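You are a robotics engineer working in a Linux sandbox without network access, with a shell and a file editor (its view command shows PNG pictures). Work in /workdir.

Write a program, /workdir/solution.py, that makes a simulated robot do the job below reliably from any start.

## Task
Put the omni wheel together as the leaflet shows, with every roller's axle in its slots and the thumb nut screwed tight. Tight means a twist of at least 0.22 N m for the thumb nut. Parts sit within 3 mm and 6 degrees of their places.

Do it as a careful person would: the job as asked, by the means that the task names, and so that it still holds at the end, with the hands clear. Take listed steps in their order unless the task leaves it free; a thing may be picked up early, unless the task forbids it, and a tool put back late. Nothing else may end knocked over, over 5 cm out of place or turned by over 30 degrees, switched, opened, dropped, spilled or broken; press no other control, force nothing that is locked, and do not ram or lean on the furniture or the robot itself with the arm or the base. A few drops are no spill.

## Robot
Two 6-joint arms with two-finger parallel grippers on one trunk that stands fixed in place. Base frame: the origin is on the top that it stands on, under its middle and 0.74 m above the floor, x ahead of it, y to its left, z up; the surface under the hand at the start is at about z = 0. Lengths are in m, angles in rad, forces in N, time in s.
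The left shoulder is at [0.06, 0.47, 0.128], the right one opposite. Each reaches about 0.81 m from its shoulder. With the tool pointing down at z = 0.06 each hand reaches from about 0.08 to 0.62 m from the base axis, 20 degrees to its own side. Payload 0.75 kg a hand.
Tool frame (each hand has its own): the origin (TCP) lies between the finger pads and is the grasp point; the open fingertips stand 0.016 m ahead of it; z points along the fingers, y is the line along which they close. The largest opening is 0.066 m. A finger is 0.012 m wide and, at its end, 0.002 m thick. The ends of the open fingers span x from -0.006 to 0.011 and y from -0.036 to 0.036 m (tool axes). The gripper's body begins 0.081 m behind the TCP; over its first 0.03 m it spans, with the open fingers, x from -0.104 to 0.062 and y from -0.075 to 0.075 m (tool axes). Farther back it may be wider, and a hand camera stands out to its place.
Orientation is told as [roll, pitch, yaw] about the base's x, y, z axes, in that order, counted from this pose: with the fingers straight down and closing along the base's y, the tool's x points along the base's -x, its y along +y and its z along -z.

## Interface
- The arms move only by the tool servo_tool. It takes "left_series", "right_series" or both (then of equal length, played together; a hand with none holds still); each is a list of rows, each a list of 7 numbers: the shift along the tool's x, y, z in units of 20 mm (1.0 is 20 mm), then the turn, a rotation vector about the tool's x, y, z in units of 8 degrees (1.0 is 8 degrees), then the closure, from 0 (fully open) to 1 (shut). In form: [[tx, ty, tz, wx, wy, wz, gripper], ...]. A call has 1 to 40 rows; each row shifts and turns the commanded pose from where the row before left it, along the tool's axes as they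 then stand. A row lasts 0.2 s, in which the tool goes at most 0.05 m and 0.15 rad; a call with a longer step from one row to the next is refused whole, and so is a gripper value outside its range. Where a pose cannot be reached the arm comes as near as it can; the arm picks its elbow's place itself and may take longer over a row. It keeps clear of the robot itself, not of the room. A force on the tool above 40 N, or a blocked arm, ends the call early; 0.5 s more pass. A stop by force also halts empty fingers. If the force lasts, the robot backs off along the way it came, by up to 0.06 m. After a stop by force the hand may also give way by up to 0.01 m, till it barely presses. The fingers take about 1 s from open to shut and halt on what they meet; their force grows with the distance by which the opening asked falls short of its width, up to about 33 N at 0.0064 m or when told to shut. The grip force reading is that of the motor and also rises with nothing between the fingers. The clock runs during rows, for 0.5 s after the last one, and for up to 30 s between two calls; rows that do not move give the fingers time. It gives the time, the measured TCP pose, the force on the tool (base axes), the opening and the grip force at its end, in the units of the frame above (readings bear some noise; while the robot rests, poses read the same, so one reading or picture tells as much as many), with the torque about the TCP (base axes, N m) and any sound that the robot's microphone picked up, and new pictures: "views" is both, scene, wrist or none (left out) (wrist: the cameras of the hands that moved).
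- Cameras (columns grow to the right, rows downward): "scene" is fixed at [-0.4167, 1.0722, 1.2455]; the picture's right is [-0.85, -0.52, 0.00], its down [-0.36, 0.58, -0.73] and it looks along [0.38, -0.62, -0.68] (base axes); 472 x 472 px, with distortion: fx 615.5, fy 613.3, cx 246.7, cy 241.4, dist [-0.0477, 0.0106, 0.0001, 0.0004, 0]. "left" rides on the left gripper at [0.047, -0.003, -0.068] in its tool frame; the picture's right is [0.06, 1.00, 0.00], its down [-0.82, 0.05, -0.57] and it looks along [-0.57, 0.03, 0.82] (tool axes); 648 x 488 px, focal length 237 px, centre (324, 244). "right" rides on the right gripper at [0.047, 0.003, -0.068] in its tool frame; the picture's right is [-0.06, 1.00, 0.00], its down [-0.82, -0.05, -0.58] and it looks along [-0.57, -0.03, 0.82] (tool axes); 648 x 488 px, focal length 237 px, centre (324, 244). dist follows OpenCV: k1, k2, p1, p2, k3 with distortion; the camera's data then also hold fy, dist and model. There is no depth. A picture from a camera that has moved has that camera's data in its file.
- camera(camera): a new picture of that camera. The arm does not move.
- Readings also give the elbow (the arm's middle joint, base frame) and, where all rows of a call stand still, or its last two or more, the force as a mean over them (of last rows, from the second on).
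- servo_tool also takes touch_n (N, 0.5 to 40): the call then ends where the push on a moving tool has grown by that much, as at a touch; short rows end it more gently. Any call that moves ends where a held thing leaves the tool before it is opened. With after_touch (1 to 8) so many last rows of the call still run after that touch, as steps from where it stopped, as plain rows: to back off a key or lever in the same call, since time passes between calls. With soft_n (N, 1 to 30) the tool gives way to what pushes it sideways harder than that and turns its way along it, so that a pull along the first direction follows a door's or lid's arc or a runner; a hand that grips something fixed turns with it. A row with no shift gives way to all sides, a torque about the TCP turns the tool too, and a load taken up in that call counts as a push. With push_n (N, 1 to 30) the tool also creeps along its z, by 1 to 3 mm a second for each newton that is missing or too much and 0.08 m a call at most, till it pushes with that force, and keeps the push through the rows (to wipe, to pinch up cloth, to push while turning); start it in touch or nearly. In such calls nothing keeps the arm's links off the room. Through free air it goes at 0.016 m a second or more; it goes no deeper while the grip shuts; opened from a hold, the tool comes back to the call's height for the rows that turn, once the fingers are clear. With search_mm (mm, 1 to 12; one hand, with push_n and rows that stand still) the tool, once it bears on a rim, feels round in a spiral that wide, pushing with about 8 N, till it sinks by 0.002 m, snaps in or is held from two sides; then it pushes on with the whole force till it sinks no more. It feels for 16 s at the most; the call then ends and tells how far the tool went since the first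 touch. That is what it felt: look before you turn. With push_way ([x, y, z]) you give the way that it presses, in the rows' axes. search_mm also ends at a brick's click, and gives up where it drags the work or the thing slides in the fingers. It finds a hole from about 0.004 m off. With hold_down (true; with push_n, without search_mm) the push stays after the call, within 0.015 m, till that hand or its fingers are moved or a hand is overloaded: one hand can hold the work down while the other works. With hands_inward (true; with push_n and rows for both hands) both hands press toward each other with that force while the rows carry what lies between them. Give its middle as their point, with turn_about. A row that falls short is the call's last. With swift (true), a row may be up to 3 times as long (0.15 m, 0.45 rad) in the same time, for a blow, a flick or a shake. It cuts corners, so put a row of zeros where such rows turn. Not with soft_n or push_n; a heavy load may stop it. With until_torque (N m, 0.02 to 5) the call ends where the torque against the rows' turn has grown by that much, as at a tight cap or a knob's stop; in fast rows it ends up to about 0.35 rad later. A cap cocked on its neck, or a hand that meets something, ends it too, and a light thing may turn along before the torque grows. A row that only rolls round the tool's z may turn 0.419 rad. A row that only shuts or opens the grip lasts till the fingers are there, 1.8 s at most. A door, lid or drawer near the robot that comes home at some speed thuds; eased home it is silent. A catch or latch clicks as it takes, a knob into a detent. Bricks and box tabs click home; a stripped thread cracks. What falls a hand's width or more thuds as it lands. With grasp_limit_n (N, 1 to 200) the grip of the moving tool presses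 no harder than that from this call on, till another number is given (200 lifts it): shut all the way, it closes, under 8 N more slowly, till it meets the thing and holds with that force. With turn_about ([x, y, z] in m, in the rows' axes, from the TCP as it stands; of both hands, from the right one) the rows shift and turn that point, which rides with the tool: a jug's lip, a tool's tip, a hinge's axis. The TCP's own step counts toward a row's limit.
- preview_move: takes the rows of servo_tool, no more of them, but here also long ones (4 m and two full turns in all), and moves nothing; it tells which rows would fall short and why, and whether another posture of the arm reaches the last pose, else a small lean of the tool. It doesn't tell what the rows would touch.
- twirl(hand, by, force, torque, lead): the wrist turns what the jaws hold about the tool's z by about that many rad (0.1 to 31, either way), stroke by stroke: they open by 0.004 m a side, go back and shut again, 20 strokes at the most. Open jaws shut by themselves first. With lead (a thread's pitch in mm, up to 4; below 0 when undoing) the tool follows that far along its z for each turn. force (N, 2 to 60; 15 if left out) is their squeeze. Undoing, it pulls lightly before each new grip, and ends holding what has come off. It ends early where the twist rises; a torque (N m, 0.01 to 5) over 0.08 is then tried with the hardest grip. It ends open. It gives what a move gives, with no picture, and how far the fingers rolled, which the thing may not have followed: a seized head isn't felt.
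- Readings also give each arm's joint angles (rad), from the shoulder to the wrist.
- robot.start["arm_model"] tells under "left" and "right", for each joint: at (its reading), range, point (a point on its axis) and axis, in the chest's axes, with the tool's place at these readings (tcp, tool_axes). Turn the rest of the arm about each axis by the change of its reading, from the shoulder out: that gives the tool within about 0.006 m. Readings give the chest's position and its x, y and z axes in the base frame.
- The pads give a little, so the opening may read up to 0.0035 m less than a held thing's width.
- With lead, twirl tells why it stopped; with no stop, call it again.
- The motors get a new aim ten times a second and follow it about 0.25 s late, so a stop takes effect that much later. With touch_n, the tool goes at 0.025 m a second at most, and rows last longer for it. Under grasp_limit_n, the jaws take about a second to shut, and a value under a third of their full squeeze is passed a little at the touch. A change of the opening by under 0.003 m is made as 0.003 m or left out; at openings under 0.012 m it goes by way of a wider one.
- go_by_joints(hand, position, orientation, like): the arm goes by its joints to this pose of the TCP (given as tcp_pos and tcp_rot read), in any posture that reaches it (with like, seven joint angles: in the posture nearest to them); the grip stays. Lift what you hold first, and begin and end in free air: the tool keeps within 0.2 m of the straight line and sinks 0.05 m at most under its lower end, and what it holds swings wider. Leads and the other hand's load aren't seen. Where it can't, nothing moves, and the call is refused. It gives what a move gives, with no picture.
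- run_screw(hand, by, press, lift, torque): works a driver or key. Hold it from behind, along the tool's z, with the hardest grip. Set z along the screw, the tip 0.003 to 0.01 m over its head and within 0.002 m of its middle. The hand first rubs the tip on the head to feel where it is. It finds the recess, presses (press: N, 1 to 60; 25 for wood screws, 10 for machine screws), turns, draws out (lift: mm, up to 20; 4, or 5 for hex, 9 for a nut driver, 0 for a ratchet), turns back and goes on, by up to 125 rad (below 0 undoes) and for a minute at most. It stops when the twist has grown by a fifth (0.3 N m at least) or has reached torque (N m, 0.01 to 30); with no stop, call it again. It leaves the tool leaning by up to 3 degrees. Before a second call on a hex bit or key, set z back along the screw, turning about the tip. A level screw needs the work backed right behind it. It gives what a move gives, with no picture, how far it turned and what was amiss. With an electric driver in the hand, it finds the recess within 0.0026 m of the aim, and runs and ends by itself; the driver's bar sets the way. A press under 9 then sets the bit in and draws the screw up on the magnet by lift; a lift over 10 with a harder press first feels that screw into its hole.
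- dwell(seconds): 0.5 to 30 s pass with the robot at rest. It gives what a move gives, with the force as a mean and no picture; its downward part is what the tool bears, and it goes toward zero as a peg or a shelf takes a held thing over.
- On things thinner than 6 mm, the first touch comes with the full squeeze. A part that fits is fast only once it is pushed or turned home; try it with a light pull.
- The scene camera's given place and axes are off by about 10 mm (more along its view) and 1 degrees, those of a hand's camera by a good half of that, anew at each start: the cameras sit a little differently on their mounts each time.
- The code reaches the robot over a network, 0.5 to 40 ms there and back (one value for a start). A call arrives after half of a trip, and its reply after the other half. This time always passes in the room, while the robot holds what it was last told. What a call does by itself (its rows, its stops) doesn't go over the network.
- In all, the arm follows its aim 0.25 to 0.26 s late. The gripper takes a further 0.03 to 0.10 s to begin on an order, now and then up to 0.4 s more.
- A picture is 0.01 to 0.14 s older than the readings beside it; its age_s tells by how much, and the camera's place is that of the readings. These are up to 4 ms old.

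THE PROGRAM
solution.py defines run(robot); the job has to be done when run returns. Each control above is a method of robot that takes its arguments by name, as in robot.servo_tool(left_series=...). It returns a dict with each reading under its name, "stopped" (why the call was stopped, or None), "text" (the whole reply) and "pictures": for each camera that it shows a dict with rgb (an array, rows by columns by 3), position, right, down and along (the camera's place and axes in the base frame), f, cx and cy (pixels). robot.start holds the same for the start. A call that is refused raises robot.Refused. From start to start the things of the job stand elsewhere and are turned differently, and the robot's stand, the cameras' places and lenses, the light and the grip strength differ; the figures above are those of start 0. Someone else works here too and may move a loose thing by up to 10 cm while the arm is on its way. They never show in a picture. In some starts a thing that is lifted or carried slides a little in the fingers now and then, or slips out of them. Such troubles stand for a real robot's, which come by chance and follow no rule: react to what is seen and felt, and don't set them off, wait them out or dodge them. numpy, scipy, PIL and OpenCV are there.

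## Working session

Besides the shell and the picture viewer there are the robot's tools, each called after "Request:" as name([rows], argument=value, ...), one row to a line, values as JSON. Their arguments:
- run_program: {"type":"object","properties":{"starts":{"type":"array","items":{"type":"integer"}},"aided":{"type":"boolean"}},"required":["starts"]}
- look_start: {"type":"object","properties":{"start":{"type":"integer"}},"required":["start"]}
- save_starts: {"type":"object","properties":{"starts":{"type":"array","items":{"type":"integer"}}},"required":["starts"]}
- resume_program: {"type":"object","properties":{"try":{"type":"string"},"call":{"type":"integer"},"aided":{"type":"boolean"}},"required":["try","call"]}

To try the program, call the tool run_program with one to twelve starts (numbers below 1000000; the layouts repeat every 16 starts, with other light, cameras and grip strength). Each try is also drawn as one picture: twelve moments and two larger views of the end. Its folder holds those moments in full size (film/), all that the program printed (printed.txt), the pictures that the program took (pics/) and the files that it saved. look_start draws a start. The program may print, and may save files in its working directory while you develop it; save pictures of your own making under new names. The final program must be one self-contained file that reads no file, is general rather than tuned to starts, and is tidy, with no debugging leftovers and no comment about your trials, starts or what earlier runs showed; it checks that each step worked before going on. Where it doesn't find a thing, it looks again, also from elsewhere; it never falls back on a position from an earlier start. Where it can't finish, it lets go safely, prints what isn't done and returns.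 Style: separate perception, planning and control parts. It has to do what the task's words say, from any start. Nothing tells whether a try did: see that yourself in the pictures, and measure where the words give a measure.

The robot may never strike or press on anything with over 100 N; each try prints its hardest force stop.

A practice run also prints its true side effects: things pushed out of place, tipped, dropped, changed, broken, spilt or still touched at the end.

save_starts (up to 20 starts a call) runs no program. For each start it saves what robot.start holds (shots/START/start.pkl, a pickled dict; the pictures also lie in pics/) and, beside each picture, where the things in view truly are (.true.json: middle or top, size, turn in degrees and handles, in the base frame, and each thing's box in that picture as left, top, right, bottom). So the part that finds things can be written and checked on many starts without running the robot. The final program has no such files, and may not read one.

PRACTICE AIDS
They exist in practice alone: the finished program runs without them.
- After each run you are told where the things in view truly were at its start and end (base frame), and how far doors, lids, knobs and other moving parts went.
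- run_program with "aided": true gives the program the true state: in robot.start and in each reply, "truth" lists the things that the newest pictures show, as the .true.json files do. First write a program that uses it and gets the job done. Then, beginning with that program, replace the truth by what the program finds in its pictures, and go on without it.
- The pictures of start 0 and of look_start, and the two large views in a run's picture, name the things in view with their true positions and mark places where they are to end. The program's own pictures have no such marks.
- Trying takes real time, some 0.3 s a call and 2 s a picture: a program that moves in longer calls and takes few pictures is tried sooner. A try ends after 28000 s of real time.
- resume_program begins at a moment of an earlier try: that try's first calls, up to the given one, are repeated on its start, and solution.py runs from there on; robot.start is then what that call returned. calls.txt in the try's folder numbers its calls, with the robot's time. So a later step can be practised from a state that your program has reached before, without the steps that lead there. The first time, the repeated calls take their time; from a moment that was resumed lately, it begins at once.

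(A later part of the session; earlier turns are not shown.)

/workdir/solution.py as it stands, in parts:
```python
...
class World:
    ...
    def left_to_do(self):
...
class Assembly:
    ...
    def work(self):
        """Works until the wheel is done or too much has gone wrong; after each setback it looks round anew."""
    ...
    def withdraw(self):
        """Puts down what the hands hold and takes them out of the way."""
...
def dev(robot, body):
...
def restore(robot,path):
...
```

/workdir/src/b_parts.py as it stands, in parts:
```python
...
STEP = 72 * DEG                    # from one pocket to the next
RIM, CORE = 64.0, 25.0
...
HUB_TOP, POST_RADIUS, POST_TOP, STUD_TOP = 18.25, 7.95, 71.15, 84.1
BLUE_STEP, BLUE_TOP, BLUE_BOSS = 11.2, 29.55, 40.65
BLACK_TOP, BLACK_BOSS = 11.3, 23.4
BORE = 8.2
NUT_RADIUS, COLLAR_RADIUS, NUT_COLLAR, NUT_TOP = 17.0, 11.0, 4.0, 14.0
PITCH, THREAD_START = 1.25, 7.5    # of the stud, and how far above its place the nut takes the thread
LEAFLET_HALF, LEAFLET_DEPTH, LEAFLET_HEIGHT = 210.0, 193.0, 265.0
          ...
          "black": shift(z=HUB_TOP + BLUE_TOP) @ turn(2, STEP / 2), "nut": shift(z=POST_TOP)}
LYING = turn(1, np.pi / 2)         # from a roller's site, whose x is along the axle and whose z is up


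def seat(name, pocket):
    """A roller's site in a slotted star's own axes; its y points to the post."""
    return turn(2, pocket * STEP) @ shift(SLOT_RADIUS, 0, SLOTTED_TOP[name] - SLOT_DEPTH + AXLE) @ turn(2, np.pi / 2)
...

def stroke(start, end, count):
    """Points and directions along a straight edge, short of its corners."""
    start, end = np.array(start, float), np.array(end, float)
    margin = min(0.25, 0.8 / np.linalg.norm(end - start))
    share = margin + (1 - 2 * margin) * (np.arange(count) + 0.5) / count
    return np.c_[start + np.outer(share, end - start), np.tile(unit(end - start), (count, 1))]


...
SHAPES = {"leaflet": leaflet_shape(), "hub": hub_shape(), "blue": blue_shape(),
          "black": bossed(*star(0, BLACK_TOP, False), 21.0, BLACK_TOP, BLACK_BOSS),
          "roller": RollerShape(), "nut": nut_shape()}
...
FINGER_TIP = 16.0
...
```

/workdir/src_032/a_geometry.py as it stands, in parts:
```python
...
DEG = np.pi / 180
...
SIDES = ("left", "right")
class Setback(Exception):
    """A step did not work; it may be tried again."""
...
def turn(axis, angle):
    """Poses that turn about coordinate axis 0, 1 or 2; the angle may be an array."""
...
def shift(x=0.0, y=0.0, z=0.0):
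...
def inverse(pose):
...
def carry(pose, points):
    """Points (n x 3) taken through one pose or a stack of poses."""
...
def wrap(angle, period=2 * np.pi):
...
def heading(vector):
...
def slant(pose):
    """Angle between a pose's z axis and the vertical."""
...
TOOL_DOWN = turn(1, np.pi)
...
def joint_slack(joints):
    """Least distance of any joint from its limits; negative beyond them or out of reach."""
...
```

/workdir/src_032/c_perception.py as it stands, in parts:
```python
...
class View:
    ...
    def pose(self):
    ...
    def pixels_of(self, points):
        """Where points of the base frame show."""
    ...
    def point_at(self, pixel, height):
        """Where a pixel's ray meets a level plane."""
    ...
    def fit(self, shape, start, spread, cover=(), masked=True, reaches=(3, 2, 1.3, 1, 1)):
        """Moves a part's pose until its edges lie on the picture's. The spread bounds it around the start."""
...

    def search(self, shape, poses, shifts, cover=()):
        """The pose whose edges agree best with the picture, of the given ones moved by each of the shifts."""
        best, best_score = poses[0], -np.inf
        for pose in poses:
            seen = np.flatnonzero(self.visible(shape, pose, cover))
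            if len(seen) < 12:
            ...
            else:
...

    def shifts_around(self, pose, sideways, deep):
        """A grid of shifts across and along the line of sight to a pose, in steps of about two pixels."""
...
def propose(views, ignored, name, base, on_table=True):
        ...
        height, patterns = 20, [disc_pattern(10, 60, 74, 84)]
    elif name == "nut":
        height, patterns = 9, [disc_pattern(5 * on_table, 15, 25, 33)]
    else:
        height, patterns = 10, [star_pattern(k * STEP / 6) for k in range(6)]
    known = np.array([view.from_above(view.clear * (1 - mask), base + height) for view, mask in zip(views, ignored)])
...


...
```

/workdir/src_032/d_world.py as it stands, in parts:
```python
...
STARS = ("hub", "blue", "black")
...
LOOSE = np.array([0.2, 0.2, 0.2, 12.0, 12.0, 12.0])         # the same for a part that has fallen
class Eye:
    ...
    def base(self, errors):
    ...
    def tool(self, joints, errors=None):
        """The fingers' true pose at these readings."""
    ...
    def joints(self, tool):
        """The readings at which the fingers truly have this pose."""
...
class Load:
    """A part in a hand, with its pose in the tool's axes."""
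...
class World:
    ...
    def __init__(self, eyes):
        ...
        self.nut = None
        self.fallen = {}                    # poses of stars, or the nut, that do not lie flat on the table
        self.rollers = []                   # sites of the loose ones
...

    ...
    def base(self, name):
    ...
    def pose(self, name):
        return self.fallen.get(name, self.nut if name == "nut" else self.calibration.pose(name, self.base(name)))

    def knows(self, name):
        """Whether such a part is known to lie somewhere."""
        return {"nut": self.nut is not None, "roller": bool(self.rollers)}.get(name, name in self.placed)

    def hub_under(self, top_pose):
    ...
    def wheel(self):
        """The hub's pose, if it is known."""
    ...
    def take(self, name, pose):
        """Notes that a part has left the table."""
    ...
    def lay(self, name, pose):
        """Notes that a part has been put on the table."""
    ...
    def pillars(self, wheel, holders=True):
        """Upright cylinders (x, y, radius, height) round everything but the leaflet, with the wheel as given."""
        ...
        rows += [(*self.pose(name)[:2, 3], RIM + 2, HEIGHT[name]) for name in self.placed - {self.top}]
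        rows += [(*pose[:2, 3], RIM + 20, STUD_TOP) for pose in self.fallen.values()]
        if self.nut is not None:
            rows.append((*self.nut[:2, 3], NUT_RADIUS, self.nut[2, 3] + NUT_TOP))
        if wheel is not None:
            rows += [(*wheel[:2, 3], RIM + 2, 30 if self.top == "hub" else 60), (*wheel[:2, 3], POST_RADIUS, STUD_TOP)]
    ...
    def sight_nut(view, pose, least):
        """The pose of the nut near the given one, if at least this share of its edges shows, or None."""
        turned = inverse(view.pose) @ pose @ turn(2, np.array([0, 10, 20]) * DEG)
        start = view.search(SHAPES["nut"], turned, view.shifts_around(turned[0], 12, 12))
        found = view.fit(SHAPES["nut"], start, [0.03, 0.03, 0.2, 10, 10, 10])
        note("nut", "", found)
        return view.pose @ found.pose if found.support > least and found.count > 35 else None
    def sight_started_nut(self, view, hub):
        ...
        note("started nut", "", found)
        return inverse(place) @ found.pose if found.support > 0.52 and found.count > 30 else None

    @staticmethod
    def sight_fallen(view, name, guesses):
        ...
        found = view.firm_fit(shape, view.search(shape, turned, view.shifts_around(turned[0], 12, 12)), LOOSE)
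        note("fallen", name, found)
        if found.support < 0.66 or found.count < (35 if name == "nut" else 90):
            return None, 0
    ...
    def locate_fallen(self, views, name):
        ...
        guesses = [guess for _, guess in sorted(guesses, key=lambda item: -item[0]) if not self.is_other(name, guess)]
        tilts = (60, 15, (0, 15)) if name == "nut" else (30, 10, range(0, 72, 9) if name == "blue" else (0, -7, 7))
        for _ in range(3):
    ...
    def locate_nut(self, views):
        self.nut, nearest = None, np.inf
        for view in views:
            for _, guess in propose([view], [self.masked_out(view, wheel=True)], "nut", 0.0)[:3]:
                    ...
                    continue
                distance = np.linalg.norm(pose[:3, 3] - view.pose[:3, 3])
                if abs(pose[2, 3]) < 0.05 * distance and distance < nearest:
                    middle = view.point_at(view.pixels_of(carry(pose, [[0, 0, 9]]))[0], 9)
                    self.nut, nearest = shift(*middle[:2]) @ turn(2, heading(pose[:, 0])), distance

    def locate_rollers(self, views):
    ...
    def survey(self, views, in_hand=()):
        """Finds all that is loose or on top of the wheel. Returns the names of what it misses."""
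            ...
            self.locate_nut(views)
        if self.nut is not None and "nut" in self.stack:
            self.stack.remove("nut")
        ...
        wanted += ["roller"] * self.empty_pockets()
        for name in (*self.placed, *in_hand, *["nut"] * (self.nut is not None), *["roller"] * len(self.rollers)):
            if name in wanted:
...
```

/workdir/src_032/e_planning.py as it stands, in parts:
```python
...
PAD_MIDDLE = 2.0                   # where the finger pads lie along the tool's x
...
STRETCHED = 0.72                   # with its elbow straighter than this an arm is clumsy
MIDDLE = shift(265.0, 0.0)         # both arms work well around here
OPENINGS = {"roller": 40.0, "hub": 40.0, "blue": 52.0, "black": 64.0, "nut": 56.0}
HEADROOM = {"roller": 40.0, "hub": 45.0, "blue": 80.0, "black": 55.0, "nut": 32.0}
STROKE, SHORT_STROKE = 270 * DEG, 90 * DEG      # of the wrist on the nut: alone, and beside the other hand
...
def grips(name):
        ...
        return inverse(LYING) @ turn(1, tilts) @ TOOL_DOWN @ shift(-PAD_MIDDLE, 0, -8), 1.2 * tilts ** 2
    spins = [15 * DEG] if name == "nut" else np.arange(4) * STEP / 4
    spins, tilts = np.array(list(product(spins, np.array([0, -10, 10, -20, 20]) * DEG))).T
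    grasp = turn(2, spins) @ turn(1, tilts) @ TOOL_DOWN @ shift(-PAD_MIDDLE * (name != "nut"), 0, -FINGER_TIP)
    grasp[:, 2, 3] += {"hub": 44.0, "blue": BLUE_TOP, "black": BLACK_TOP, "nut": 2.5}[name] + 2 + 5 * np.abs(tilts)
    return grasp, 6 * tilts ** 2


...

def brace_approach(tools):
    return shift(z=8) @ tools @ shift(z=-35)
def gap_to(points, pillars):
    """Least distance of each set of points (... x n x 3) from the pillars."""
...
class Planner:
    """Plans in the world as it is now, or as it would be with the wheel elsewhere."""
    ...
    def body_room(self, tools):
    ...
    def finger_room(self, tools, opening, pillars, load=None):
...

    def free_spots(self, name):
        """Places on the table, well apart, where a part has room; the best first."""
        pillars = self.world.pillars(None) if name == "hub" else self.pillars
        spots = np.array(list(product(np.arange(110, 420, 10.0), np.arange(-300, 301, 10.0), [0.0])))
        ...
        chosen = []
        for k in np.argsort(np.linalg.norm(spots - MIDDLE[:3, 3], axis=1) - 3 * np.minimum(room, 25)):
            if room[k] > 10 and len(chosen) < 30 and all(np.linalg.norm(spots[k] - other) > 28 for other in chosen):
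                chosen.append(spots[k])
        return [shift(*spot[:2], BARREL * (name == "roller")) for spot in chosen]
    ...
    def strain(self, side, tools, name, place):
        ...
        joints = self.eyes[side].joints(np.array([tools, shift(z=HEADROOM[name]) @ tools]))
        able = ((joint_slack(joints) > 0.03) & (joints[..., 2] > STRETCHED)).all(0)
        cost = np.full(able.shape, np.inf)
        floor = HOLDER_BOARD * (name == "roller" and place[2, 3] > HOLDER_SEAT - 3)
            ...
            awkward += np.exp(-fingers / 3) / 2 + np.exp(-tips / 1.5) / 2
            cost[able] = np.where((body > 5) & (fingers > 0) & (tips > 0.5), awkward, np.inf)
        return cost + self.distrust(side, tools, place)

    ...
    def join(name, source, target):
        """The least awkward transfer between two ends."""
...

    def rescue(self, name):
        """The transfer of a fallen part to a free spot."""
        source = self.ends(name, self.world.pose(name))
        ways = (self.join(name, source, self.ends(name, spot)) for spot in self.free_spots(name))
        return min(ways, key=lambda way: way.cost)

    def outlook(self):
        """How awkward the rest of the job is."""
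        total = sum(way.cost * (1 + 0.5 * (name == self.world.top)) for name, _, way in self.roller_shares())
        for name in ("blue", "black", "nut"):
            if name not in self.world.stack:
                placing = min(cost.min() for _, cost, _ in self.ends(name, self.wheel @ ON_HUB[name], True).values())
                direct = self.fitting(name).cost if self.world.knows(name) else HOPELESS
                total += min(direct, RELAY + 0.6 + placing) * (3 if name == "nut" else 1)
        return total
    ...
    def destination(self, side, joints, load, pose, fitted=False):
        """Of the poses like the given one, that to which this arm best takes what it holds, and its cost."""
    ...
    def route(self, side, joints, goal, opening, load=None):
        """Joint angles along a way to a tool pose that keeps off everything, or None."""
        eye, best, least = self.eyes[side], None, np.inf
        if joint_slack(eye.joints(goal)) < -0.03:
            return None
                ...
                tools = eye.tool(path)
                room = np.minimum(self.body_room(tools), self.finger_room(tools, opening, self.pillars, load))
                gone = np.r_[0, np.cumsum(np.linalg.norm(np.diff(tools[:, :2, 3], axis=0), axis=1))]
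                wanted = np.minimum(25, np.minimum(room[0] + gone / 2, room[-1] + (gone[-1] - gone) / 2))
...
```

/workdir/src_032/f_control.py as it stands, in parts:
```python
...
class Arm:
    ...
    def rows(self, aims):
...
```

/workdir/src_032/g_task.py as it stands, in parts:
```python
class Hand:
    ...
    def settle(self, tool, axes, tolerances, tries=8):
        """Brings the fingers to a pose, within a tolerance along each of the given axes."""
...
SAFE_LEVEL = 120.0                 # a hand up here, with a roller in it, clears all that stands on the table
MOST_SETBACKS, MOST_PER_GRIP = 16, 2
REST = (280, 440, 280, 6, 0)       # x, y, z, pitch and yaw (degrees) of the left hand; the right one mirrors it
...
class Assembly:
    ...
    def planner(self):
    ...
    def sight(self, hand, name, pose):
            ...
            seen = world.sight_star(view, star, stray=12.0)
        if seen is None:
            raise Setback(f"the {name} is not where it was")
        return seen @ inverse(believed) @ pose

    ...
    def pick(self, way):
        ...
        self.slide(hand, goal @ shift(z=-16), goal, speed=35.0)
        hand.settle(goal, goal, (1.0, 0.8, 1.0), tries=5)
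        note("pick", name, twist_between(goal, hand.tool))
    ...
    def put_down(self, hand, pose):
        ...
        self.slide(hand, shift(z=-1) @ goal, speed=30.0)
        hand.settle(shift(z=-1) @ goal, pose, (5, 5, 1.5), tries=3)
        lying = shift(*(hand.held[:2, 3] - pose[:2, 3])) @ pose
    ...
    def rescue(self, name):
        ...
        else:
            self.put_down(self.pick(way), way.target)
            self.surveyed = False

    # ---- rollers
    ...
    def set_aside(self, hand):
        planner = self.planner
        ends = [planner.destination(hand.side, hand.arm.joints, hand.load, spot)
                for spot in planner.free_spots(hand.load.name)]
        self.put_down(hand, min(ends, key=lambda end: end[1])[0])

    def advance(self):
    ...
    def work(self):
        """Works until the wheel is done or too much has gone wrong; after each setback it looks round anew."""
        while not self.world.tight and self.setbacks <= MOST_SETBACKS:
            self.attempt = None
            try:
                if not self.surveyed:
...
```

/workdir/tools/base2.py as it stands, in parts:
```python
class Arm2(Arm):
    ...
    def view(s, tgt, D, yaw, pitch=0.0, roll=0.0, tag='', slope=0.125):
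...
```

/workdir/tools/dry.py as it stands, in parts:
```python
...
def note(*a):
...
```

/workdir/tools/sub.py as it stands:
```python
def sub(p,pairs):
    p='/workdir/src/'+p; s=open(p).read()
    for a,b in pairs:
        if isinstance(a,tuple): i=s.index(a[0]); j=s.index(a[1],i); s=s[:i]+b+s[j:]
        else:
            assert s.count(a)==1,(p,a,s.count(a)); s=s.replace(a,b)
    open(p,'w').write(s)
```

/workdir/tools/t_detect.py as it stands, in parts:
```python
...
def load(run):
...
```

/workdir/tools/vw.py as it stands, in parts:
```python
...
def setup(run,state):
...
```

```bash
cd /workdir/tools; cat > e_tmp.py <<'E'
from sub import sub
sub('b_parts.py',[("NUT_RADIUS, COLLAR_RADIUS, NUT_COLLAR, NUT_TOP = 17.0, 11.0, 4.0, 14.0\n","NUT_RADIUS, COLLAR_RADIUS = 17.0, 11.0\nNUT_COLLAR, NUT_MIDDLE, NUT_TOP = 4.0, 9.0, 14.0\n"),
("LYING = turn(1, np.pi / 2)         # from a roller's site, whose x is along the axle and whose z is up\n",
"""LYING = turn(1, np.pi / 2)         # from a roller's site, whose x is along the axle and whose z is up
NUT_OVER = shift(z=NUT_MIDDLE) @ turn(0, np.pi) @ shift(z=-NUT_MIDDLE)      # turns the nut over within its outline
NUT_ON_EDGE = shift(z=NUT_RADIUS * np.cos(15 * DEG)) @ turn(1, np.pi / 2) @ turn(2, 15 * DEG) @ shift(z=-NUT_MIDDLE)
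NUT_UPSIDE_DOWN = shift(z=-NUT_COLLAR) @ NUT_OVER
"""),
("""def stroke(start, end, count):""","""def nut_middle(pose):
    return carry(pose, [[0, 0, NUT_MIDDLE]])[0]


def stroke(start, end, count):""")])
sub('c_perception.py',[("""    def search(self, shape, poses""","""    def either_way_up(self, found, spread):
        \"\"\"A fit of the nut, or of the nut turned over if that explains more edges; only its collar tells.\"\"\"
        over = self.fit(SHAPES["nut"], found.pose @ NUT_OVER, spread)
        return max(found, over, key=lambda fit: fit.count * fit.support ** 0.7)

    def search(self, shape, poses"""),
("height, patterns = 9, [disc","height, patterns = NUT_MIDDLE, [disc")])
sub('d_world.py',[
("# poses of stars, or the nut, that do not lie flat on the table","# poses of stars, or the nut, that are not upright on the table"),
("""        elif name == "nut":
            self.nut = pose
""","""        elif name == "nut" and slant(pose) > 10 * DEG:
            self.fallen[name] = pose
        elif name == "nut":
            self.nut = pose
"""),
("""        rows += [(*pose[:2, 3], RIM + 20, STUD_TOP) for pose in self.fallen.values()]
        if self.nut is not None:
            rows.append((*self.nut[:2, 3], NUT_RADIUS, self.nut[2, 3] + NUT_TOP))
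""","""        rows += [(*pose[:2, 3], RIM + 20, STUD_TOP) for name, pose in self.fallen.items() if name in STARS]
        if (nut := self.pose("nut")) is not None:
            x, y, z = nut_middle(nut)
            rows.append((x, y, NUT_RADIUS, z + 5 + 13 * np.sin(slant(nut))))
"""),
("""        return self.fallen.get(name, self.nut if name == "nut" else self.calibration.pose(name, self.base(name)))
""","""        return self.fallen.get(name, self.nut if name == "nut" else self.calibration.pose(name, self.base(name)))
"""),
("""        return {"nut": self.nut is not None, "roller": bool(self.rollers)}.get(name, name in self.placed)
""","""        return {"nut": self.pose("nut") is not None, "roller": bool(self.rollers)}.get(name, name in self.placed)
"""),
("""        \"\"\"The pose of the nut near the given one, if at least this share of its edges shows, or None.\"\"\"
        turned = inverse(view.pose) @ pose @ turn(2, np.array([0, 10, 20]) * DEG)
        start = view.search(SHAPES["nut"], turned, view.shifts_around(turned[0], 12, 12))
        found = view.fit(SHAPES["nut"], start, [0.03, 0.03, 0.2, 10, 10, 10])
""","""        \"\"\"The pose of the nut that lies flat near the given one, if at least this share of its edges shows, or None.\"\"\"
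        turned, spread = inverse(view.pose) @ pose @ turn(2, np.array([0, 10, 20]) * DEG), [0.03, 0.03, 0.2, 10, 10, 10]
        start = view.search(SHAPES["nut"], turned, view.shifts_around(turned[0], 12, 12))
        found = view.either_way_up(view.fit(SHAPES["nut"], start, spread), spread)
"""),
("""        return inverse(place) @ found.pose if found.support > 0.52 and found.count > 30 else None
""","""        seen = inverse(place) @ found.pose
        return seen if found.support > 0.52 and found.count > 30 and seen[2, 3] > -NUT_COLLAR / 2 else None
"""),
("""        note("fallen", name, found)
""","""        if name == "nut":
            found = view.either_way_up(found, LOOSE)
        note("fallen", name, found)
"""),
("""tilts = (60, 15, (0, 15)) if""","""tilts = (90, 15, (0, 15)) if"""),
("""        self.nut, nearest = None, np.inf
""","""        self.nut, best, nearest = None, None, np.inf
"""),
("""                distance = np.linalg.norm(pose[:3, 3] - view.pose[:3, 3])
                if abs(pose[2, 3]) < 0.05 * distance and distance < nearest:
                    middle = view.point_at(view.pixels_of(carry(pose, [[0, 0, 9]]))[0], 9)
                    self.nut, nearest = shift(*middle[:2]) @ turn(2, heading(pose[:, 0])), distance
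""","""                lie, middle = np.eye(4) if pose[2, 2] > 0 else NUT_UPSIDE_DOWN, nut_middle(pose)
                height, distance = nut_middle(lie)[2], np.linalg.norm(middle - view.pose[:3, 3])
                if abs(middle[2] - height) < 0.05 * distance and distance < nearest:
                    place = view.point_at(view.pixels_of(middle[None])[0], height)
                    best, nearest = shift(*place[:2]) @ turn(2, heading(pose[:, 0])) @ lie, distance
        if best is not None:
            self.lay("nut", best)
"""),
("""        if self.nut is not None and "nut" in self.stack:""","""        if self.knows("nut") and "nut" in self.stack:"""),
("""*["nut"] * (self.nut is not None),""","""*["nut"] * self.knows("nut"),"""),
])
sub('e_planning.py',[
("""MIDDLE = shift(265.0, 0.0)         # both arms work well around here
""","""MIDDLE = shift(265.0, 0.0)         # both arms work well around here
TABLE_TOP = (0, 0, 5000, 0)        # as a pillar
"""),
("""    spins = [15 * DEG] if name == "nut" else np.arange(4) * STEP / 4
    spins, tilts = np.array(list(product(spins, np.array([0, -10, 10, -20, 20]) * DEG))).T
    grasp = turn(2, spins) @ turn(1, tilts) @ TOOL_DOWN @ shift(-PAD_MIDDLE * (name != "nut"), 0, -FINGER_TIP)
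    grasp[:, 2, 3] += {"hub": 44.0, "blue": BLUE_TOP, "black": BLACK_TOP, "nut": 2.5}[name] + 2 + 5 * np.abs(tilts)
    return grasp, 6 * tilts ** 2
""","""    if name == "nut":       # by two flats, from any side; the first grip has the nut on the wrist's axis
        tilts = wrap(np.arange(36) * 10 * DEG)
        tips, margin = turn(2, 15 * DEG) @ turn(1, tilts) @ TOOL_DOWN @ shift(z=4.5), 2 + 5 * np.abs(np.sin(tilts))
        tips[:, 2, 3] = np.clip(NUT_MIDDLE + tips[:, 2, 3], margin, NUT_TOP - margin)
        tips[1:] = tips[1:] @ shift(-PAD_MIDDLE)
        return tips @ shift(z=-FINGER_TIP), 6 * np.minimum(np.abs(tilts), 40 * DEG) ** 2
    spins, tilts = np.array(list(product(np.arange(4) * STEP / 4, np.array([0, -10, 10, -20, 20]) * DEG))).T
    grasp = turn(2, spins) @ turn(1, tilts) @ TOOL_DOWN @ shift(-PAD_MIDDLE, 0, -FINGER_TIP)
    grasp[:, 2, 3] += {"hub": 44.0, "blue": BLUE_TOP, "black": BLACK_TOP}[name] + 2 + 5 * np.abs(tilts)
    return grasp, 6 * tilts ** 2
"""),
("""def brace_approach(tools):""","""def rests(name, spot):
    \"\"\"Poses in which a part stays put on a spot; the first is the right way up.\"\"\"
    if name != "nut":
        return spot[None]
    return spot @ np.array([np.eye(4), *turn(2, np.arange(12) * 30 * DEG) @ NUT_ON_EDGE, NUT_UPSIDE_DOWN])


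def brace_approach(tools):"""),
("""        able = ((joint_slack(joints) > 0.03) & (joints[..., 2] > STRETCHED)).all(0)
""","""        able = ((joint_slack(joints) > 0.03) & (joints[..., 2] > STRETCHED)).all(0) & (tools[..., 2, 2] < -0.52)
"""),
(("    def rescue(self, name):","    def outlook"),"""    def rescue(self, name):
        \"\"\"The next transfer on a fallen part's way to stand upright on a free spot.

        No arm can turn the nut right over at once, so it may first be stood on its edge.\"\"\"
        source, spots = self.ends(name, self.world.pose(name)), self.free_spots(name)
        ways = [(way.cost, way) for way in (self.join(name, source, self.ends(name, spot)) for spot in spots)]
        for spot in spots[:6]:
            upright, *others = (self.ends(name, pose) for pose in rests(name, spot))
            for rest in others:
                way = self.join(name, source, rest)
                ways.append((way.cost + 4 + self.join(name, rest, upright).cost / 2, way))
        return min(ways, key=lambda item: item[0])[1]

"""),
("""                room = np.minimum(self.body_room(tools), self.finger_room(tools, opening, self.pillars, load))
""","""                room = np.minimum(self.body_room(tools), self.finger_room(tools, opening, obstacles, load))
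"""),
("""        eye, best, least = self.eyes[side], None, np.inf
""","""        eye, obstacles, best, least = self.eyes[side], np.vstack([self.pillars, TABLE_TOP]), None, np.inf
""")])
sub('g_task.py',[
("MOST_SETBACKS, MOST_PER_GRIP = 16, 2","MOST_STEPS, MOST_SETBACKS, MOST_PER_GRIP = 100, 16, 2"),
("""        if seen is None:
            raise Setback(f"the {name} is not where it was")
""","""        if seen is None or slant(inverse(believed) @ seen) > 60 * DEG:
            raise Setback(f"the {name} is not where it was")
"""),
("hand.settle(goal, goal, (1.0, 0.8, 1.0), tries=5)","hand.settle(goal, goal, (1.0, 0.8, 1.0), tries=7)"),
("hand.settle(shift(z=-1) @ goal, pose, (5, 5, 1.5), tries=3)","hand.settle(shift(z=-1) @ goal, np.eye(4), (5, 5, 1.5), tries=3)"),
("""        \"\"\"Lays a fallen part flat on the table, unless it has slid into its place.\"\"\"""","""        \"\"\"Moves a fallen part on its way to stand upright on the table, unless it has slid into its place.\"\"\""""),
("""            self.put_down(self.pick(way), way.target)
            self.surveyed = False
""","""            self.put_down(self.pick(way), way.target)
            self.surveyed = name in self.world.fallen
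"""),
("""        planner = self.planner
        ends = [planner.destination(hand.side, hand.arm.joints, hand.load, spot)
                for spot in planner.free_spots(hand.load.name)]
        self.put_down(hand, min(ends, key=lambda end: end[1])[0])
""","""        planner, name = self.planner, hand.load.name
        ends = [planner.destination(hand.side, hand.arm.joints, hand.load, pose)
                for spot in planner.free_spots(name) for pose in rests(name, spot)]
        self.put_down(hand, min(ends, key=lambda end: end[1] + 4 * slant(end[0]))[0])
"""),
("""        while not self.world.tight and self.setbacks <= MOST_SETBACKS:
            self.attempt = None
""","""        for _ in range(MOST_STEPS):
            if self.world.tight or self.setbacks > MOST_SETBACKS:
                return
            self.attempt = None
"""),
])
E
python3 e_tmp.py; cat > t_over.py <<'E'
from vw import *
w,eyes,views=setup('032_start211',394); t=time.time(); print(w.survey(views(375,394)), w.nut, w.fallen, time.time()-t)
def plan(w):
    for k in range(4):
        if 'nut' not in w.fallen: break
        t=time.time(); P=Planner(w,eyes); way=P.rescue('nut'); a,b=way.source@way.grip,way.target@way.grip; e=eyes[way.side]
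        path=P.route(way.side,e.joints(shift(z=80)@a),shift(z=25)@b,33,Load('nut',inverse(way.grip)))
        print('  ',way.side,'%.2f'%way.cost,nut_middle(way.source),'->',nut_middle(way.target),'slant %.0f -> %.0f'%(slant(way.source)/DEG,slant(way.target)/DEG),'tool tilt %.0f %.0f'%(180-slant(a)/DEG,180-slant(b)/DEG),'body',P.body_room(np.array([a,b])),'q',e.joints(a)/DEG,e.joints(b)/DEG,'path',None if path is None else (len(path),round(e.tool(path)[:,2,3].min())),'%.1fs'%(time.time()-t))
        w.take('nut',way.source); w.lay('nut',way.target)
plan(w)
print(w.wheel[:3,3])
for p in [w.wheel@shift(z=POST_TOP)]+[shift(x,y) for x,y in [(200,200),(380,100),(170,-60),(360,-30),(300,420)]]:
    print(p[:3,3],'gap',gap_to(p[None,:3,3],w.pillars(w.wheel))); w.nut=None; w.lay('nut',p@NUT_UPSIDE_DOWN); plan(w)
E
python3 t_over.py
```

```text
[] None {'nut': array([[   1. ,   -0.1,   -0. ,  292.5],
       [  -0.1,   -1. ,   -0. , -337.7],
       [   0. ,    0. ,   -1. ,   14. ],
       [   0. ,    0. ,    0. ,    1. ]])} 3.574650764465332
   right 3.67 [ 292.5 -337.7    5. ] -> [170. -30.   5.] slant 180 -> 180 tool tilt 10 10 body [69.1 41.1] q [ 35.3   1.2 133.4 -10.1  50.7 121.2] [79.1 25.1 96.4 -9.6 55.1 69.8] path (39, 44) 1.6s
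   left 3.83 [170. -30.   5.] -> [160.  70.   5.] slant 180 -> 180 tool tilt 10 10 body [41.1 38. ] q [ -81.4   38.9   72.3   10.6   70.6 -105.6] [ -80.7   21.6  102.6   11.9   57.6 -107.8] path (22, 44) 1.7s
   left 3.83 [160.  70.   5.] -> [170. -30.   5.] slant 180 -> 180 tool tilt 10 10 body [38.  41.1] q [ -80.7   21.6  102.6   11.9   57.6 -107.8] [ -81.4   38.9   72.3   10.6   70.6 -105.6] path (17, 44) 1.5s
   left 3.83 [170. -30.   5.] -> [160.  70.   5.] slant 180 -> 180 tool tilt 10 10 body [41.1 38. ] q [ -81.4   38.9   72.3   10.6   70.6 -105.6] [ -80.7   21.6  102.6   11.9   57.6 -107.8] path (22, 44) 1.5s
[273.6  30.1   0. ]
[273.6  30.1  71.2] gap -7.95
   left 3.55 [273.6  30.1  76.2] -> [170. -30.   5.] slant 180 -> 180 tool tilt 10 10 body [66.2 36.3] q [-67.2  24.6  82.6   8.4  66.7 -57.7] [-81.2  35.5  78.4  10.5  62.7 -76.2] path (16, 44) 1.5s
   left 3.83 [170. -30.   5.] -> [160.  70.   5.] slant 180 -> 180 tool tilt 10 10 body [41.1 38. ] q [ -81.4   38.9   72.3   10.6   70.6 -105.6] [ -80.7   21.6  102.6   11.9   57.6 -107.8] path (22, 44) 1.5s
   left 3.83 [160.  70.   5.] -> [170. -30.   5.] slant 180 -> 180 tool tilt 10 10 body [38.  41.1] q [ -80.7   21.6  102.6   11.9   57.6 -107.8] [ -81.4   38.9   72.3   10.6   70.6 -105.6] path (17, 44) 1.6s
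   left 3.83 [170. -30.   5.] -> [160.  70.   5.] slant 180 -> 180 tool tilt 10 10 body [41.1 38. ] q [ -81.4   38.9   72.3   10.6   70.6 -105.6] [ -80.7   21.6  102.6   11.9   57.6 -107.8] path (22, 44) 2.1s
[200. 200.   0.] gap 6.00571938022469
   left 20.00 [200. 200.   5.] -> [190. -50.   9.] slant 180 -> 0 tool tilt 180 0 body [-241.5   30.4] q [-62.3  85.1  95.1 -86.8 179.8 135.1] [-75.9  43.1  63.6   0.1  73.6 -96.5] path None 2.0s
[380. 100.   0.] gap 61.331876702273476
   left 3.82 [380. 100.   5.] -> [160.  60.   5.] slant 180 -> 180 tool tilt 10 10 body [36.8 41.1] q [-45.8  30.5  87.2 -10.   57.4  58.8] [-80.6  20.5 104.5  11.8  51.7 -78.2] path (71, 44) 1.7s
   left 3.86 [160.  60.   5.] -> [170. -30.   5.] slant 180 -> 180 tool tilt 10 10 body [41.1 36.3] q [-80.6  20.5 104.5  11.8  51.7 -78.2] [-81.2  35.5  78.4  10.5  62.7 -76.2] path (20, 44) 1.5s
   left 3.83 [170. -30.   5.] -> [160.  70.   5.] slant 180 -> 180 tool tilt 10 10 body [41.1 38. ] q [ -81.4   38.9   72.3   10.6   70.6 -105.6] [ -80.7   21.6  102.6   11.9   57.6 -107.8] path (22, 44) 1.4s
   left 3.83 [160.  70.   5.] -> [170. -30.   5.] slant 180 -> 180 tool tilt 10 10 body [38.  41.1] q [ -80.7   21.6  102.6   11.9   57.6 -107.8] [ -81.4   38.9   72.3   10.6   70.6 -105.6] path (17, 44) 1.5s
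[170. -60.   0.] gap 13.0
   right 3.92 [170. -60.   5.] -> [160.  10.   5.] slant 180 -> 180 tool tilt 0 0 body [37.  27.9] q [ 73.8  22.6 100.4   1.7  57.5 118.2] [77.1 33.8 80.8  1.6 65.9 91.6] path (20, 43) 1.5s
   right 3.89 [160.  10.   5.] -> [190. -50.   5.] slant 180 -> 180 tool tilt 10 10 body [29.5 41.1] q [79.8 29.1 89.6 -5.8 53.8 38.3] [ 76.   22.7 100.6  -9.6  52.9  66.9] path (22, 44) 1.5s
   right 3.89 [190. -50.   5.] -> [160.  10.   5.] slant 180 -> 180 tool tilt 10 10 body [41.1 29.5] q [ 76.   22.7 100.6  -9.6  52.9  66.9] [79.8 29.1 89.6 -5.8 53.8 38.3] path (22, 44) 1.5s
   right 3.89 [160.  10.   5.] -> [190. -50.   5.] slant 180 -> 180 tool tilt 10 10 body [29.5 41.1] q [79.8 29.1 89.6 -5.8 53.8 38.3] [ 76.   22.7 100.6  -9.6  52.9  66.9] path (22, 44) 1.5s
[360. -30.   0.] gap 39.23803338666548
   right 3.99 [360. -30.   5.] -> [170. -30.   5.] slant 180 -> 180 tool tilt 10 10 body [40.4 41.1] q [ 51.4  41.1  67.9  12.1  70.2 -87.6] [79.1 25.1 96.4 -9.6 55.1 69.8] path (77, 44) 1.8s
   left 3.83 [170. -30.   5.] -> [160.  70.   5.] slant 180 -> 180 tool tilt 10 10 body [41.1 38. ] q [ -81.4   38.9   72.3   10.6   70.6 -105.6] [ -80.7   21.6  102.6   11.9   57.6 -107.8] path (22, 44) 2.3s
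   left 3.83 [160.  70.   5.] -> [170. -30.   5.] slant 180 -> 180 tool tilt 10 10 body [38.  41.1] q [ -80.7   21.6  102.6   11.9   57.6 -107.8] [ -81.4   38.9   72.3   10.6   70.6 -105.6] path (17, 44) 1.5s
   left 3.83 [170. -30.   5.] -> [160.  70.   5.] slant 180 -> 180 tool tilt 10 10 body [41.1 38. ] q [ -81.4   38.9   72.3   10.6   70.6 -105.6] [ -80.7   21.6  102.6   11.9   57.6 -107.8] path (22, 44) 1.4s
[300. 420.   0.] gap 141.64208386256385
   left 3.85 [300. 420.   5.] -> [170. -30.   5.] slant 180 -> 180 tool tilt 10 10 body [59.2 41.1] q [ -18.2   -1.8  137.    10.7   50.9 -135.9] [ -81.4   38.9   72.3   10.6   70.6 -105.6] path (44, 44) 1.6s
   left 3.83 [170. -30.   5.] -> [160.  70.   5.] slant 180 -> 180 tool tilt 10 10 body [41.1 38. ] q [ -81.4   38.9   72.3   10.6   70.6 -105.6] [ -80.7   21.6  102.6   11.9   57.6 -107.8] path (22, 44) 1.7s
   left 3.83 [160.  70.   5.] -> [170. -30.   5.] slant 180 -> 180 tool tilt 10 10 body [38.  41.1] q [ -80.7   21.6  102.6   11.9   57.6 -107.8] [ -81.4   38.9   72.3   10.6   70.6 -105.6] path (17, 44) 1.5s
   left 3.83 [170. -30.   5.] -> [160.  70.   5.] slant 180 -> 180 tool tilt 10 10 body [41.1 38. ] q [ -81.4   38.9   72.3   10.6   70.6 -105.6] [ -80.7   21.6  102.6   11.9   57.6 -107.8] path (22, 44) 1.5s
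```

```bash
cd /workdir/tools; cat > t_over2.py <<'E'
from vw import *
w,eyes,views=setup('032_start211',394); w.survey(views(375,394)); P=Planner(w,eyes); src=P.ends('nut',w.pose('nut'))
for s in SIDES: print(s,'source by grip',np.minimum(src[s][1].min(1),99).round(1))
print(P.pillars.round())
for name in('nut','blue'):
  for spot in P.free_spots(name):
    up,*oth=(P.ends('nut',p) for p in rests('nut',spot))
    c=np.array([(P.join('nut',src,r).cost,P.join('nut',oth[-1],r).cost,P.join('nut',r,up).cost) for r in oth[:-1]])
    print(name,spot[:2,3],c.min(0),(c[:,0]+c[:,2]).min().round(1))
E
python3 t_over2.py
```

```text
left source by grip [99. 99. 99. 99. 99. 99. 99. 99. 99. 99. 99. 99. 99. 99. 99. 99. 99. 99. 99. 99. 99. 99. 99. 99. 99. 99. 99. 99. 99. 99. 99. 99. 99. 99. 99. 99.]
right source by grip [99.  99.  99.  99.  99.  99.  99.  99.  99.  99.  99.  99.  99.   1.4  0.6  0.4  0.3  0.3  0.4  0.2  0.2  0.2  0.7 99.  99.  99.  99.  99.  99.  99.  99.  99.  99.  99.  99.  99. ]
[[   0.    0.   50.   75.]
 [  -5.    0.   32.  900.]
 [  60.  470.  100.  220.]
 [  60. -470.  100.  220.]
 [ 297. -126.   38.   24.]
 [ 354. -116.   38.   24.]
 [ 267.  243.   38.   24.]
 [ 239. -137.   38.   24.]
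 [ 209.  243.   38.   24.]
 [ 325.  242.   38.   24.]
 [ 182. -146.   38.   24.]
 [ 151.  243.   38.   24.]
 [ 383.  241.   38.   24.]
 [ 124. -156.   38.   24.]
 [ 292. -338.   17.   10.]
 [ 274.   30.   66.   60.]
 [ 274.   30.    8.   84.]]
nut [190. -50.] [ 6.4 20.  20. ] 26.4
nut [170. -30.] [ 7.9 20.  20. ] 27.9
nut [160.   0.] [20. 20. 20.] 40.0
nut [220. -60.] [ 5.8 20.  20. ] 25.8
nut [160.  30.] [20. 20. 20.] 40.0
nut [160.  60.] [20.   6.3  6.6] 26.6
nut [160. -60.] [20. 20. 20.] 40.0
nut [370. -30.] [ 5.4 20.  20. ] 25.4
nut [140. -20.] [20. 20. 20.] 40.0
nut [170.  90.] [17.7  5.   5. ] 25.0
nut [190. 110.] [12.6  4.7  4.6] 24.6
nut [130.  10.] [20. 20. 20.] 40.0
nut [130.  40.] [20.   8.1  8.5] 28.5
nut [210. 130.] [20.   4.8  4.7] 24.7
nut [130. -50.] [ 8.4 20.  20. ] 28.4
nut [360. 110.] [20. 20. 20.] 40.0
nut [240. 140.] [20.   4.9  4.9] 24.9
nut [310. 140.] [20.   7.6 20. ] 40.0
nut [140.  80.] [20.   5.5  5.5] 25.5
nut [270. 150.] [20.  6.  6.] 26.0
nut [340. 130.] [20. 20. 20.] 40.0
nut [370.  80.] [20. 20. 20.] 40.0
nut [380.  10.] [20. 20. 20.] 40.0
nut [110. -10.] [20. 20. 20.] 40.0
nut [150. 110.] [20.   4.9  4.9] 24.9
nut [380.  40.] [20.  20.   6.1] 26.1
nut [170. 130.] [20.   4.8  4.7] 24.7
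nut [110.  60.] [6.5 6.9 6.6] 26.5
nut [190. 150.] [7.  5.1 5. ] 25.0
nut [110. -70.] [ 5.9 20.  20. ] 25.9
blue [140. -30.] [20. 20. 20.] 40.0
blue [120.  70.] [20.   6.7  6.8] 26.8
blue [130.   0.] [20. 20. 20.] 40.0
blue [140. 110.] [20.   5.2  5.1] 25.1
blue [130.  30.] [20. 20. 20.] 40.0
blue [110. 100.] [6.5 5.5 5.5] 11.9
blue [170. 130.] [20.   4.8  4.7] 24.7
blue [110. 130.] [20.   4.6  4.6] 24.6
blue [ 210. -270.] [4.8 4.9 4.9] 9.7
blue [ 320. -240.] [4.4 4.4 4.4] 24.4
blue [ 290. -240.] [4.5 4.4 4.4] 24.4
blue [ 260. -250.] [4.5 4.5 4.5] 9.3
blue [ 180. -280.] [4.8 5.  4.9] 10.1
blue [ 230. -250.] [4.5 4.6 4.5] 9.4
blue [ 150. -280.] [4.9 5.  4.9] 9.9
blue [ 120. -290.] [4.9 5.2 5.1] 24.9
blue [ 200. -300.] [4.8 4.8 4.8] 9.6
```

```bash
cd /workdir/tools; cat > e_tmp.py <<'E'
from sub import sub
sub('e_planning.py',[
("""    def free_spots(self, name):
        \"\"\"Places on the table, well apart, where a part has room; the best first.\"\"\"
""","""    def free_spots(self, name, ample=25.0, spacing=28.0):
        \"\"\"Places on the table where a part has room; first those near the middle that have ample room.\"\"\"
"""),
("""3 * np.minimum(room, 25)):
            if room[k] > 10 and len(chosen) < 30 and all(np.linalg.norm(spots[k] - other) > 28 for other in chosen):
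""","""3 * np.minimum(room, ample)):
            alone = all(np.linalg.norm(spots[k] - other) > spacing for other in chosen)
            if room[k] > 10 and len(chosen) < 30 and alone:
"""),
("""            cost[able] = np.where((body > 5) & (fingers > 0) & (tips > 0.5), awkward, np.inf)
""","""            leeway = 10.0 * (name in self.world.fallen)     # the pillars are wider than the things in them
            cost[able] = np.where((body > 5) & (fingers > -leeway) & (tips > 0.5), awkward, np.inf)
"""),
("""        source, spots = self.ends(name, self.world.pose(name)), self.free_spots(name)
        ways = [(way.cost, way) for way in (self.join(name, source, self.ends(name, spot)) for spot in spots)]
        for spot in spots[:6]:
            upright, *others = (self.ends(name, pose) for pose in rests(name, spot))
            for rest in others:
                way = self.join(name, source, rest)
                ways.append((way.cost + 4 + self.join(name, rest, upright).cost / 2, way))
        return min(ways, key=lambda item: item[0])[1]
""","""        source, choices = self.ends(name, self.world.pose(name)), []
        for spot in self.free_spots(name, ample=70.0, spacing=50.0) if name == "nut" else self.free_spots(name):
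            upright, *others = (self.ends(name, pose) for pose in rests(name, spot))
            for rest in (upright, *others):
                way = self.join(name, source, rest)
                choices.append((way.cost + (rest is not upright) * (4 + self.join(name, rest, upright).cost / 2), way))
        return min(choices, key=lambda choice: choice[0])[1]
""")])
E
python3 e_tmp.py; python3 t_over.py
```

```text
[] None {'nut': array([[   1. ,   -0.1,   -0. ,  292.5],
       [  -0.1,   -1. ,   -0. , -337.7],
       [   0. ,    0. ,   -1. ,   14. ],
       [   0. ,    0. ,    0. ,    1. ]])} 3.7425832748413086
   right 4.36 [ 292.5 -337.7    5. ] -> [ 350.  -290.    16.4] slant 180 -> 90 tool tilt 40 50 body [20.1 24.1] q [  4.4  15.2 125.8  35.   69.8  31.8] [ 59.6  14.3 131.6 -63.   58.2 137.4] path (50, 50) 3.2s
   right 4.74 [ 350.  -290.    16.4] -> [ 290. -290.    9.] slant 90 -> 0 tool tilt 40 50 body [27.8 16.7] q [ 14.5  27.6 101.6  28.8  82.9  32.6] [ 70.2   7.8 145.9 -71.3  53.3 145.3] path (49, 43) 5.1s
[273.6  30.1   0. ]
[273.6  30.1  71.2] gap -7.95
   right 3.90 [273.6  30.1  76.2] -> [ 330.  -300.    16.4] slant 180 -> 90 tool tilt 50 40 body [41.  41.8] q [48.8 35.7 78.3 55.8 70.  74.3] [ 56.7   7.4 134.8 -53.5  51.8 127.2] path (52, 52) 5.8s
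   right 4.80 [ 330.  -300.    16.4] -> [ 270. -300.    9.] slant 90 -> 0 tool tilt 40 50 body [27.8 16.7] q [ 13.9  24.4 107.3  28.6  80.9  31. ] [ 74.3   6.  149.  -68.9  54.6 147.5] path (53, 43) 4.0s
[200. 200.   0.] gap 6.00571938022469
   left 5.10 [200. 200.   5.] -> [350. 140.   5.] slant 180 -> 180 tool tilt 0 0 body [52. 37.] q [-62.9   4.9 127.8   0.3  47.3   6.4] [-48.9  25.6  95.4   0.2  59.   20.4] path (21, 43) 3.4s
   left 4.98 [350. 140.   5.] -> [260.  150.   16.4] slant 180 -> 90 tool tilt 40 50 body [14.  22.4] q [-30.9  32.4  94.4 -41.3  70.6 -61. ] [ -83.7   17.1  126.9   67.7   55.6 -140. ] path (53, 50) 3.1s
   left 5.71 [260.  150.   16.4] -> [200. 160.   9.] slant 90 -> 0 tool tilt 50 40 body [ 9.6 20.4] q [-41.5  38.5  86.2 -30.9  96.  141.2] [-89.1  17.6 121.4  45.3  61.6  40.8] path (46, 42) 3.3s
[380. 100.   0.] gap 61.331876702273476
   left 3.67 [380. 100.   5.] -> [300. 150.   5.] slant 180 -> 180 tool tilt 10 10 body [39.2 39.9] q [ -45.1   30.3   87.8  -10.3   57.5 -120.4] [-47.5  18.9 107.3 -12.3  54.3 -90.7] path (19, 43) 3.2s
   left 6.13 [300. 150.   5.] -> [150.  170.   16.4] slant 180 -> 90 tool tilt 50 40 body [ 9.  27.8] q [ -73.1   14.8  133.8   90.5   40.8 -142.2] [-100.    11.   130.4   48.4   58.1   40.9] path (77, 49) 3.2s
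   left 6.84 [150.  170.   16.4] -> [380.  20.   9.] slant 90 -> 0 tool tilt 40 50 body [ 6.4 16.7] q [-52.8  20.8 113.7 -31.9  75.  -41.7] [-39.3  37.   90.9 -65.8  49.8 104.5] path (72, 43) 3.0s
[170. -60.   0.] gap 49.14098123153603
   right 5.51 [170. -60.   5.] -> [ 330.  -300.    16.4] slant 180 -> 90 tool tilt 40 50 body [15.7 24.1] q [ 61.4  13.4 128.7  78.5  27.3  67.8] [ 62.1  12.1 135.5 -62.2  58.7 139.9] path (55, 50) 3.7s
   right 4.80 [ 330.  -300.    16.4] -> [ 270. -300.    9.] slant 90 -> 0 tool tilt 40 50 body [27.8 16.7] q [ 13.9  24.4 107.3  28.6  80.9  31. ] [ 74.3   6.  149.  -68.9  54.6 147.5] path (53, 43) 3.3s
[360. -30.   0.] gap 39.23803338666548
   right 4.59 [360. -30.   5.] -> [ 330.  -300.    16.4] slant 180 -> 90 tool tilt 40 50 body [20.1 24.1] q [41.7 32.9 93.4 53.8 46.8 81.1] [ 62.1  12.1 135.5 -62.2  58.7 139.9] path (54, 50) 3.1s
   right 4.80 [ 330.  -300.    16.4] -> [ 270. -300.    9.] slant 90 -> 0 tool tilt 40 50 body [27.8 16.7] q [ 13.9  24.4 107.3  28.6  80.9  31. ] [ 74.3   6.  149.  -68.9  54.6 147.5] path (53, 43) 3.5s
[300. 420.   0.] gap 141.64208386256385
   left 4.98 [300. 420.   5.] -> [150.  170.   16.4] slant 180 -> 90 tool tilt 40 50 body [20.1 24.1] q [  8.1  17.1 122.3 -23.4  75.8 -29.3] [-104.    15.6  129.7   55.    65.3 -147.7] path (58, 50) 3.4s
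   left 6.84 [150.  170.   16.4] -> [380.  20.   9.] slant 90 -> 0 tool tilt 40 50 body [ 6.4 16.7] q [-52.8  20.8 113.7 -31.9  75.  -41.7] [-39.3  37.   90.9 -65.8  49.8 104.5] path (72, 43) 3.1s
```

```bash
cd /workdir/tools; cat build.sh; cat > p_x.py <<'E'
STATE='/workdir/runs/032_start211/state_394.pkl'
def body(robot):
    job=restore(robot,STATE); job.surveyed=False
    try: job.work()
    finally: job.withdraw()
    print(job.world.left_to_do())
def run(robot): dev(robot,body)
E
./build.sh p_x.py || (cd ..; tools/build.sh tools/p_x.py); wc -l ../solution.py
```

```text
#!/bin/bash
cd /workdir; cat src/[a-g]_*.py tools/dev.py "$@" > solution.py; python3 -m py_compile solution.py
2407 ../solution.py
cat: p_x.py: No such file or directory
```

```bash
cd /workdir; tools/build.sh tools/p_x.py; tail -8 solution.py
```

```text
Assembly.advance=advance; real_run=run
STATE='/workdir/runs/032_start211/state_394.pkl'
def body(robot):
    job=restore(robot,STATE); job.surveyed=False
    try: job.work()
    finally: job.withdraw()
    print(job.world.left_to_do())
def run(robot): dev(robot,body)
```

Request:
resume_program(try="032_start211", call=394)

```text
start 211: the program ran to its end; ended at 1367 s after 286 calls; force stops 0; side effects: none; picture: runs/033_start211/film.png
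truly, at the start (base frame, m): wheel hub middle [0.271, 0.03, 0.042], turned 69.0 degrees; blue hub plate middle [0.337, 0.447, 0.021], turned 51.0 degrees; black hub plate middle [0.141, -0.314, 0.012], turned -110.0 degrees; roller middle [0.149, 0.243, 0.021], turned 0.0 degrees; roller middle [0.207, 0.243, 0.021], turned 0.0 degrees; roller middle [0.265, 0.243, 0.021], turned 0.0 degrees; roller middle [0.324, 0.242, 0.021], turned 180.0 degrees; roller middle [0.382, 0.242, 0.021], turned 180.0 degrees; roller middle [0.123, -0.156, 0.021], turned 10.0 degrees; roller middle [0.18, -0.146, 0.021], turned 10.0 degrees; roller middle [0.237, -0.136, 0.021], turned 10.0 degrees; roller middle [0.295, -0.125, 0.021], turned -170.0 degrees; roller middle [0.352, -0.115, 0.021], turned -170.0 degrees; thumb nut middle [0.294, -0.347, 0.007], turned -62.0 degrees; wheel leaflet middle [0.564, -0.045, 0.133], turned -90.0 degrees; roller holder middle [0.238, -0.135, 0.011], turned -80.0 degrees
truly, at the end (base frame, m): wheel hub middle [0.277, 0.024, 0.042], turned 59.0 degrees; blue hub plate middle [0.277, 0.025, 0.039], turned -13.0 degrees; black hub plate middle [0.276, 0.025, 0.06], turned 23.0 degrees; roller middle [0.328, 0.013, 0.015], turned 166.0 degrees; roller middle [0.325, 0.045, 0.045], turned -157.0 degrees; roller middle [0.273, 0.077, 0.045], turned -85.0 degrees; roller middle [0.243, 0.065, 0.015], turned -49.0 degrees; roller middle [0.304, 0.069, 0.015], turned -121.0 degrees; roller middle [0.227, 0.036, 0.045], turned -13.0 degrees; roller middle [0.281, -0.026, 0.015], turned -85.0 degrees; roller middle [0.229, 0.005, 0.015], turned 23.0 degrees; roller middle [0.25, -0.02, 0.045], turned 59.0 degrees; roller middle [0.311, -0.014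, 0.045], turned 131.0 degrees; thumb nut middle [0.277, 0.025, 0.079], turned 48.0 degrees; roller holder middle [0.266, 0.243, 0.011], turned -90.0 degrees; roller holder middle [0.236, -0.137, 0.011], turned -79.0 degrees
Setback: the nut is not where it was
[]
286 1368s END real 1313
```

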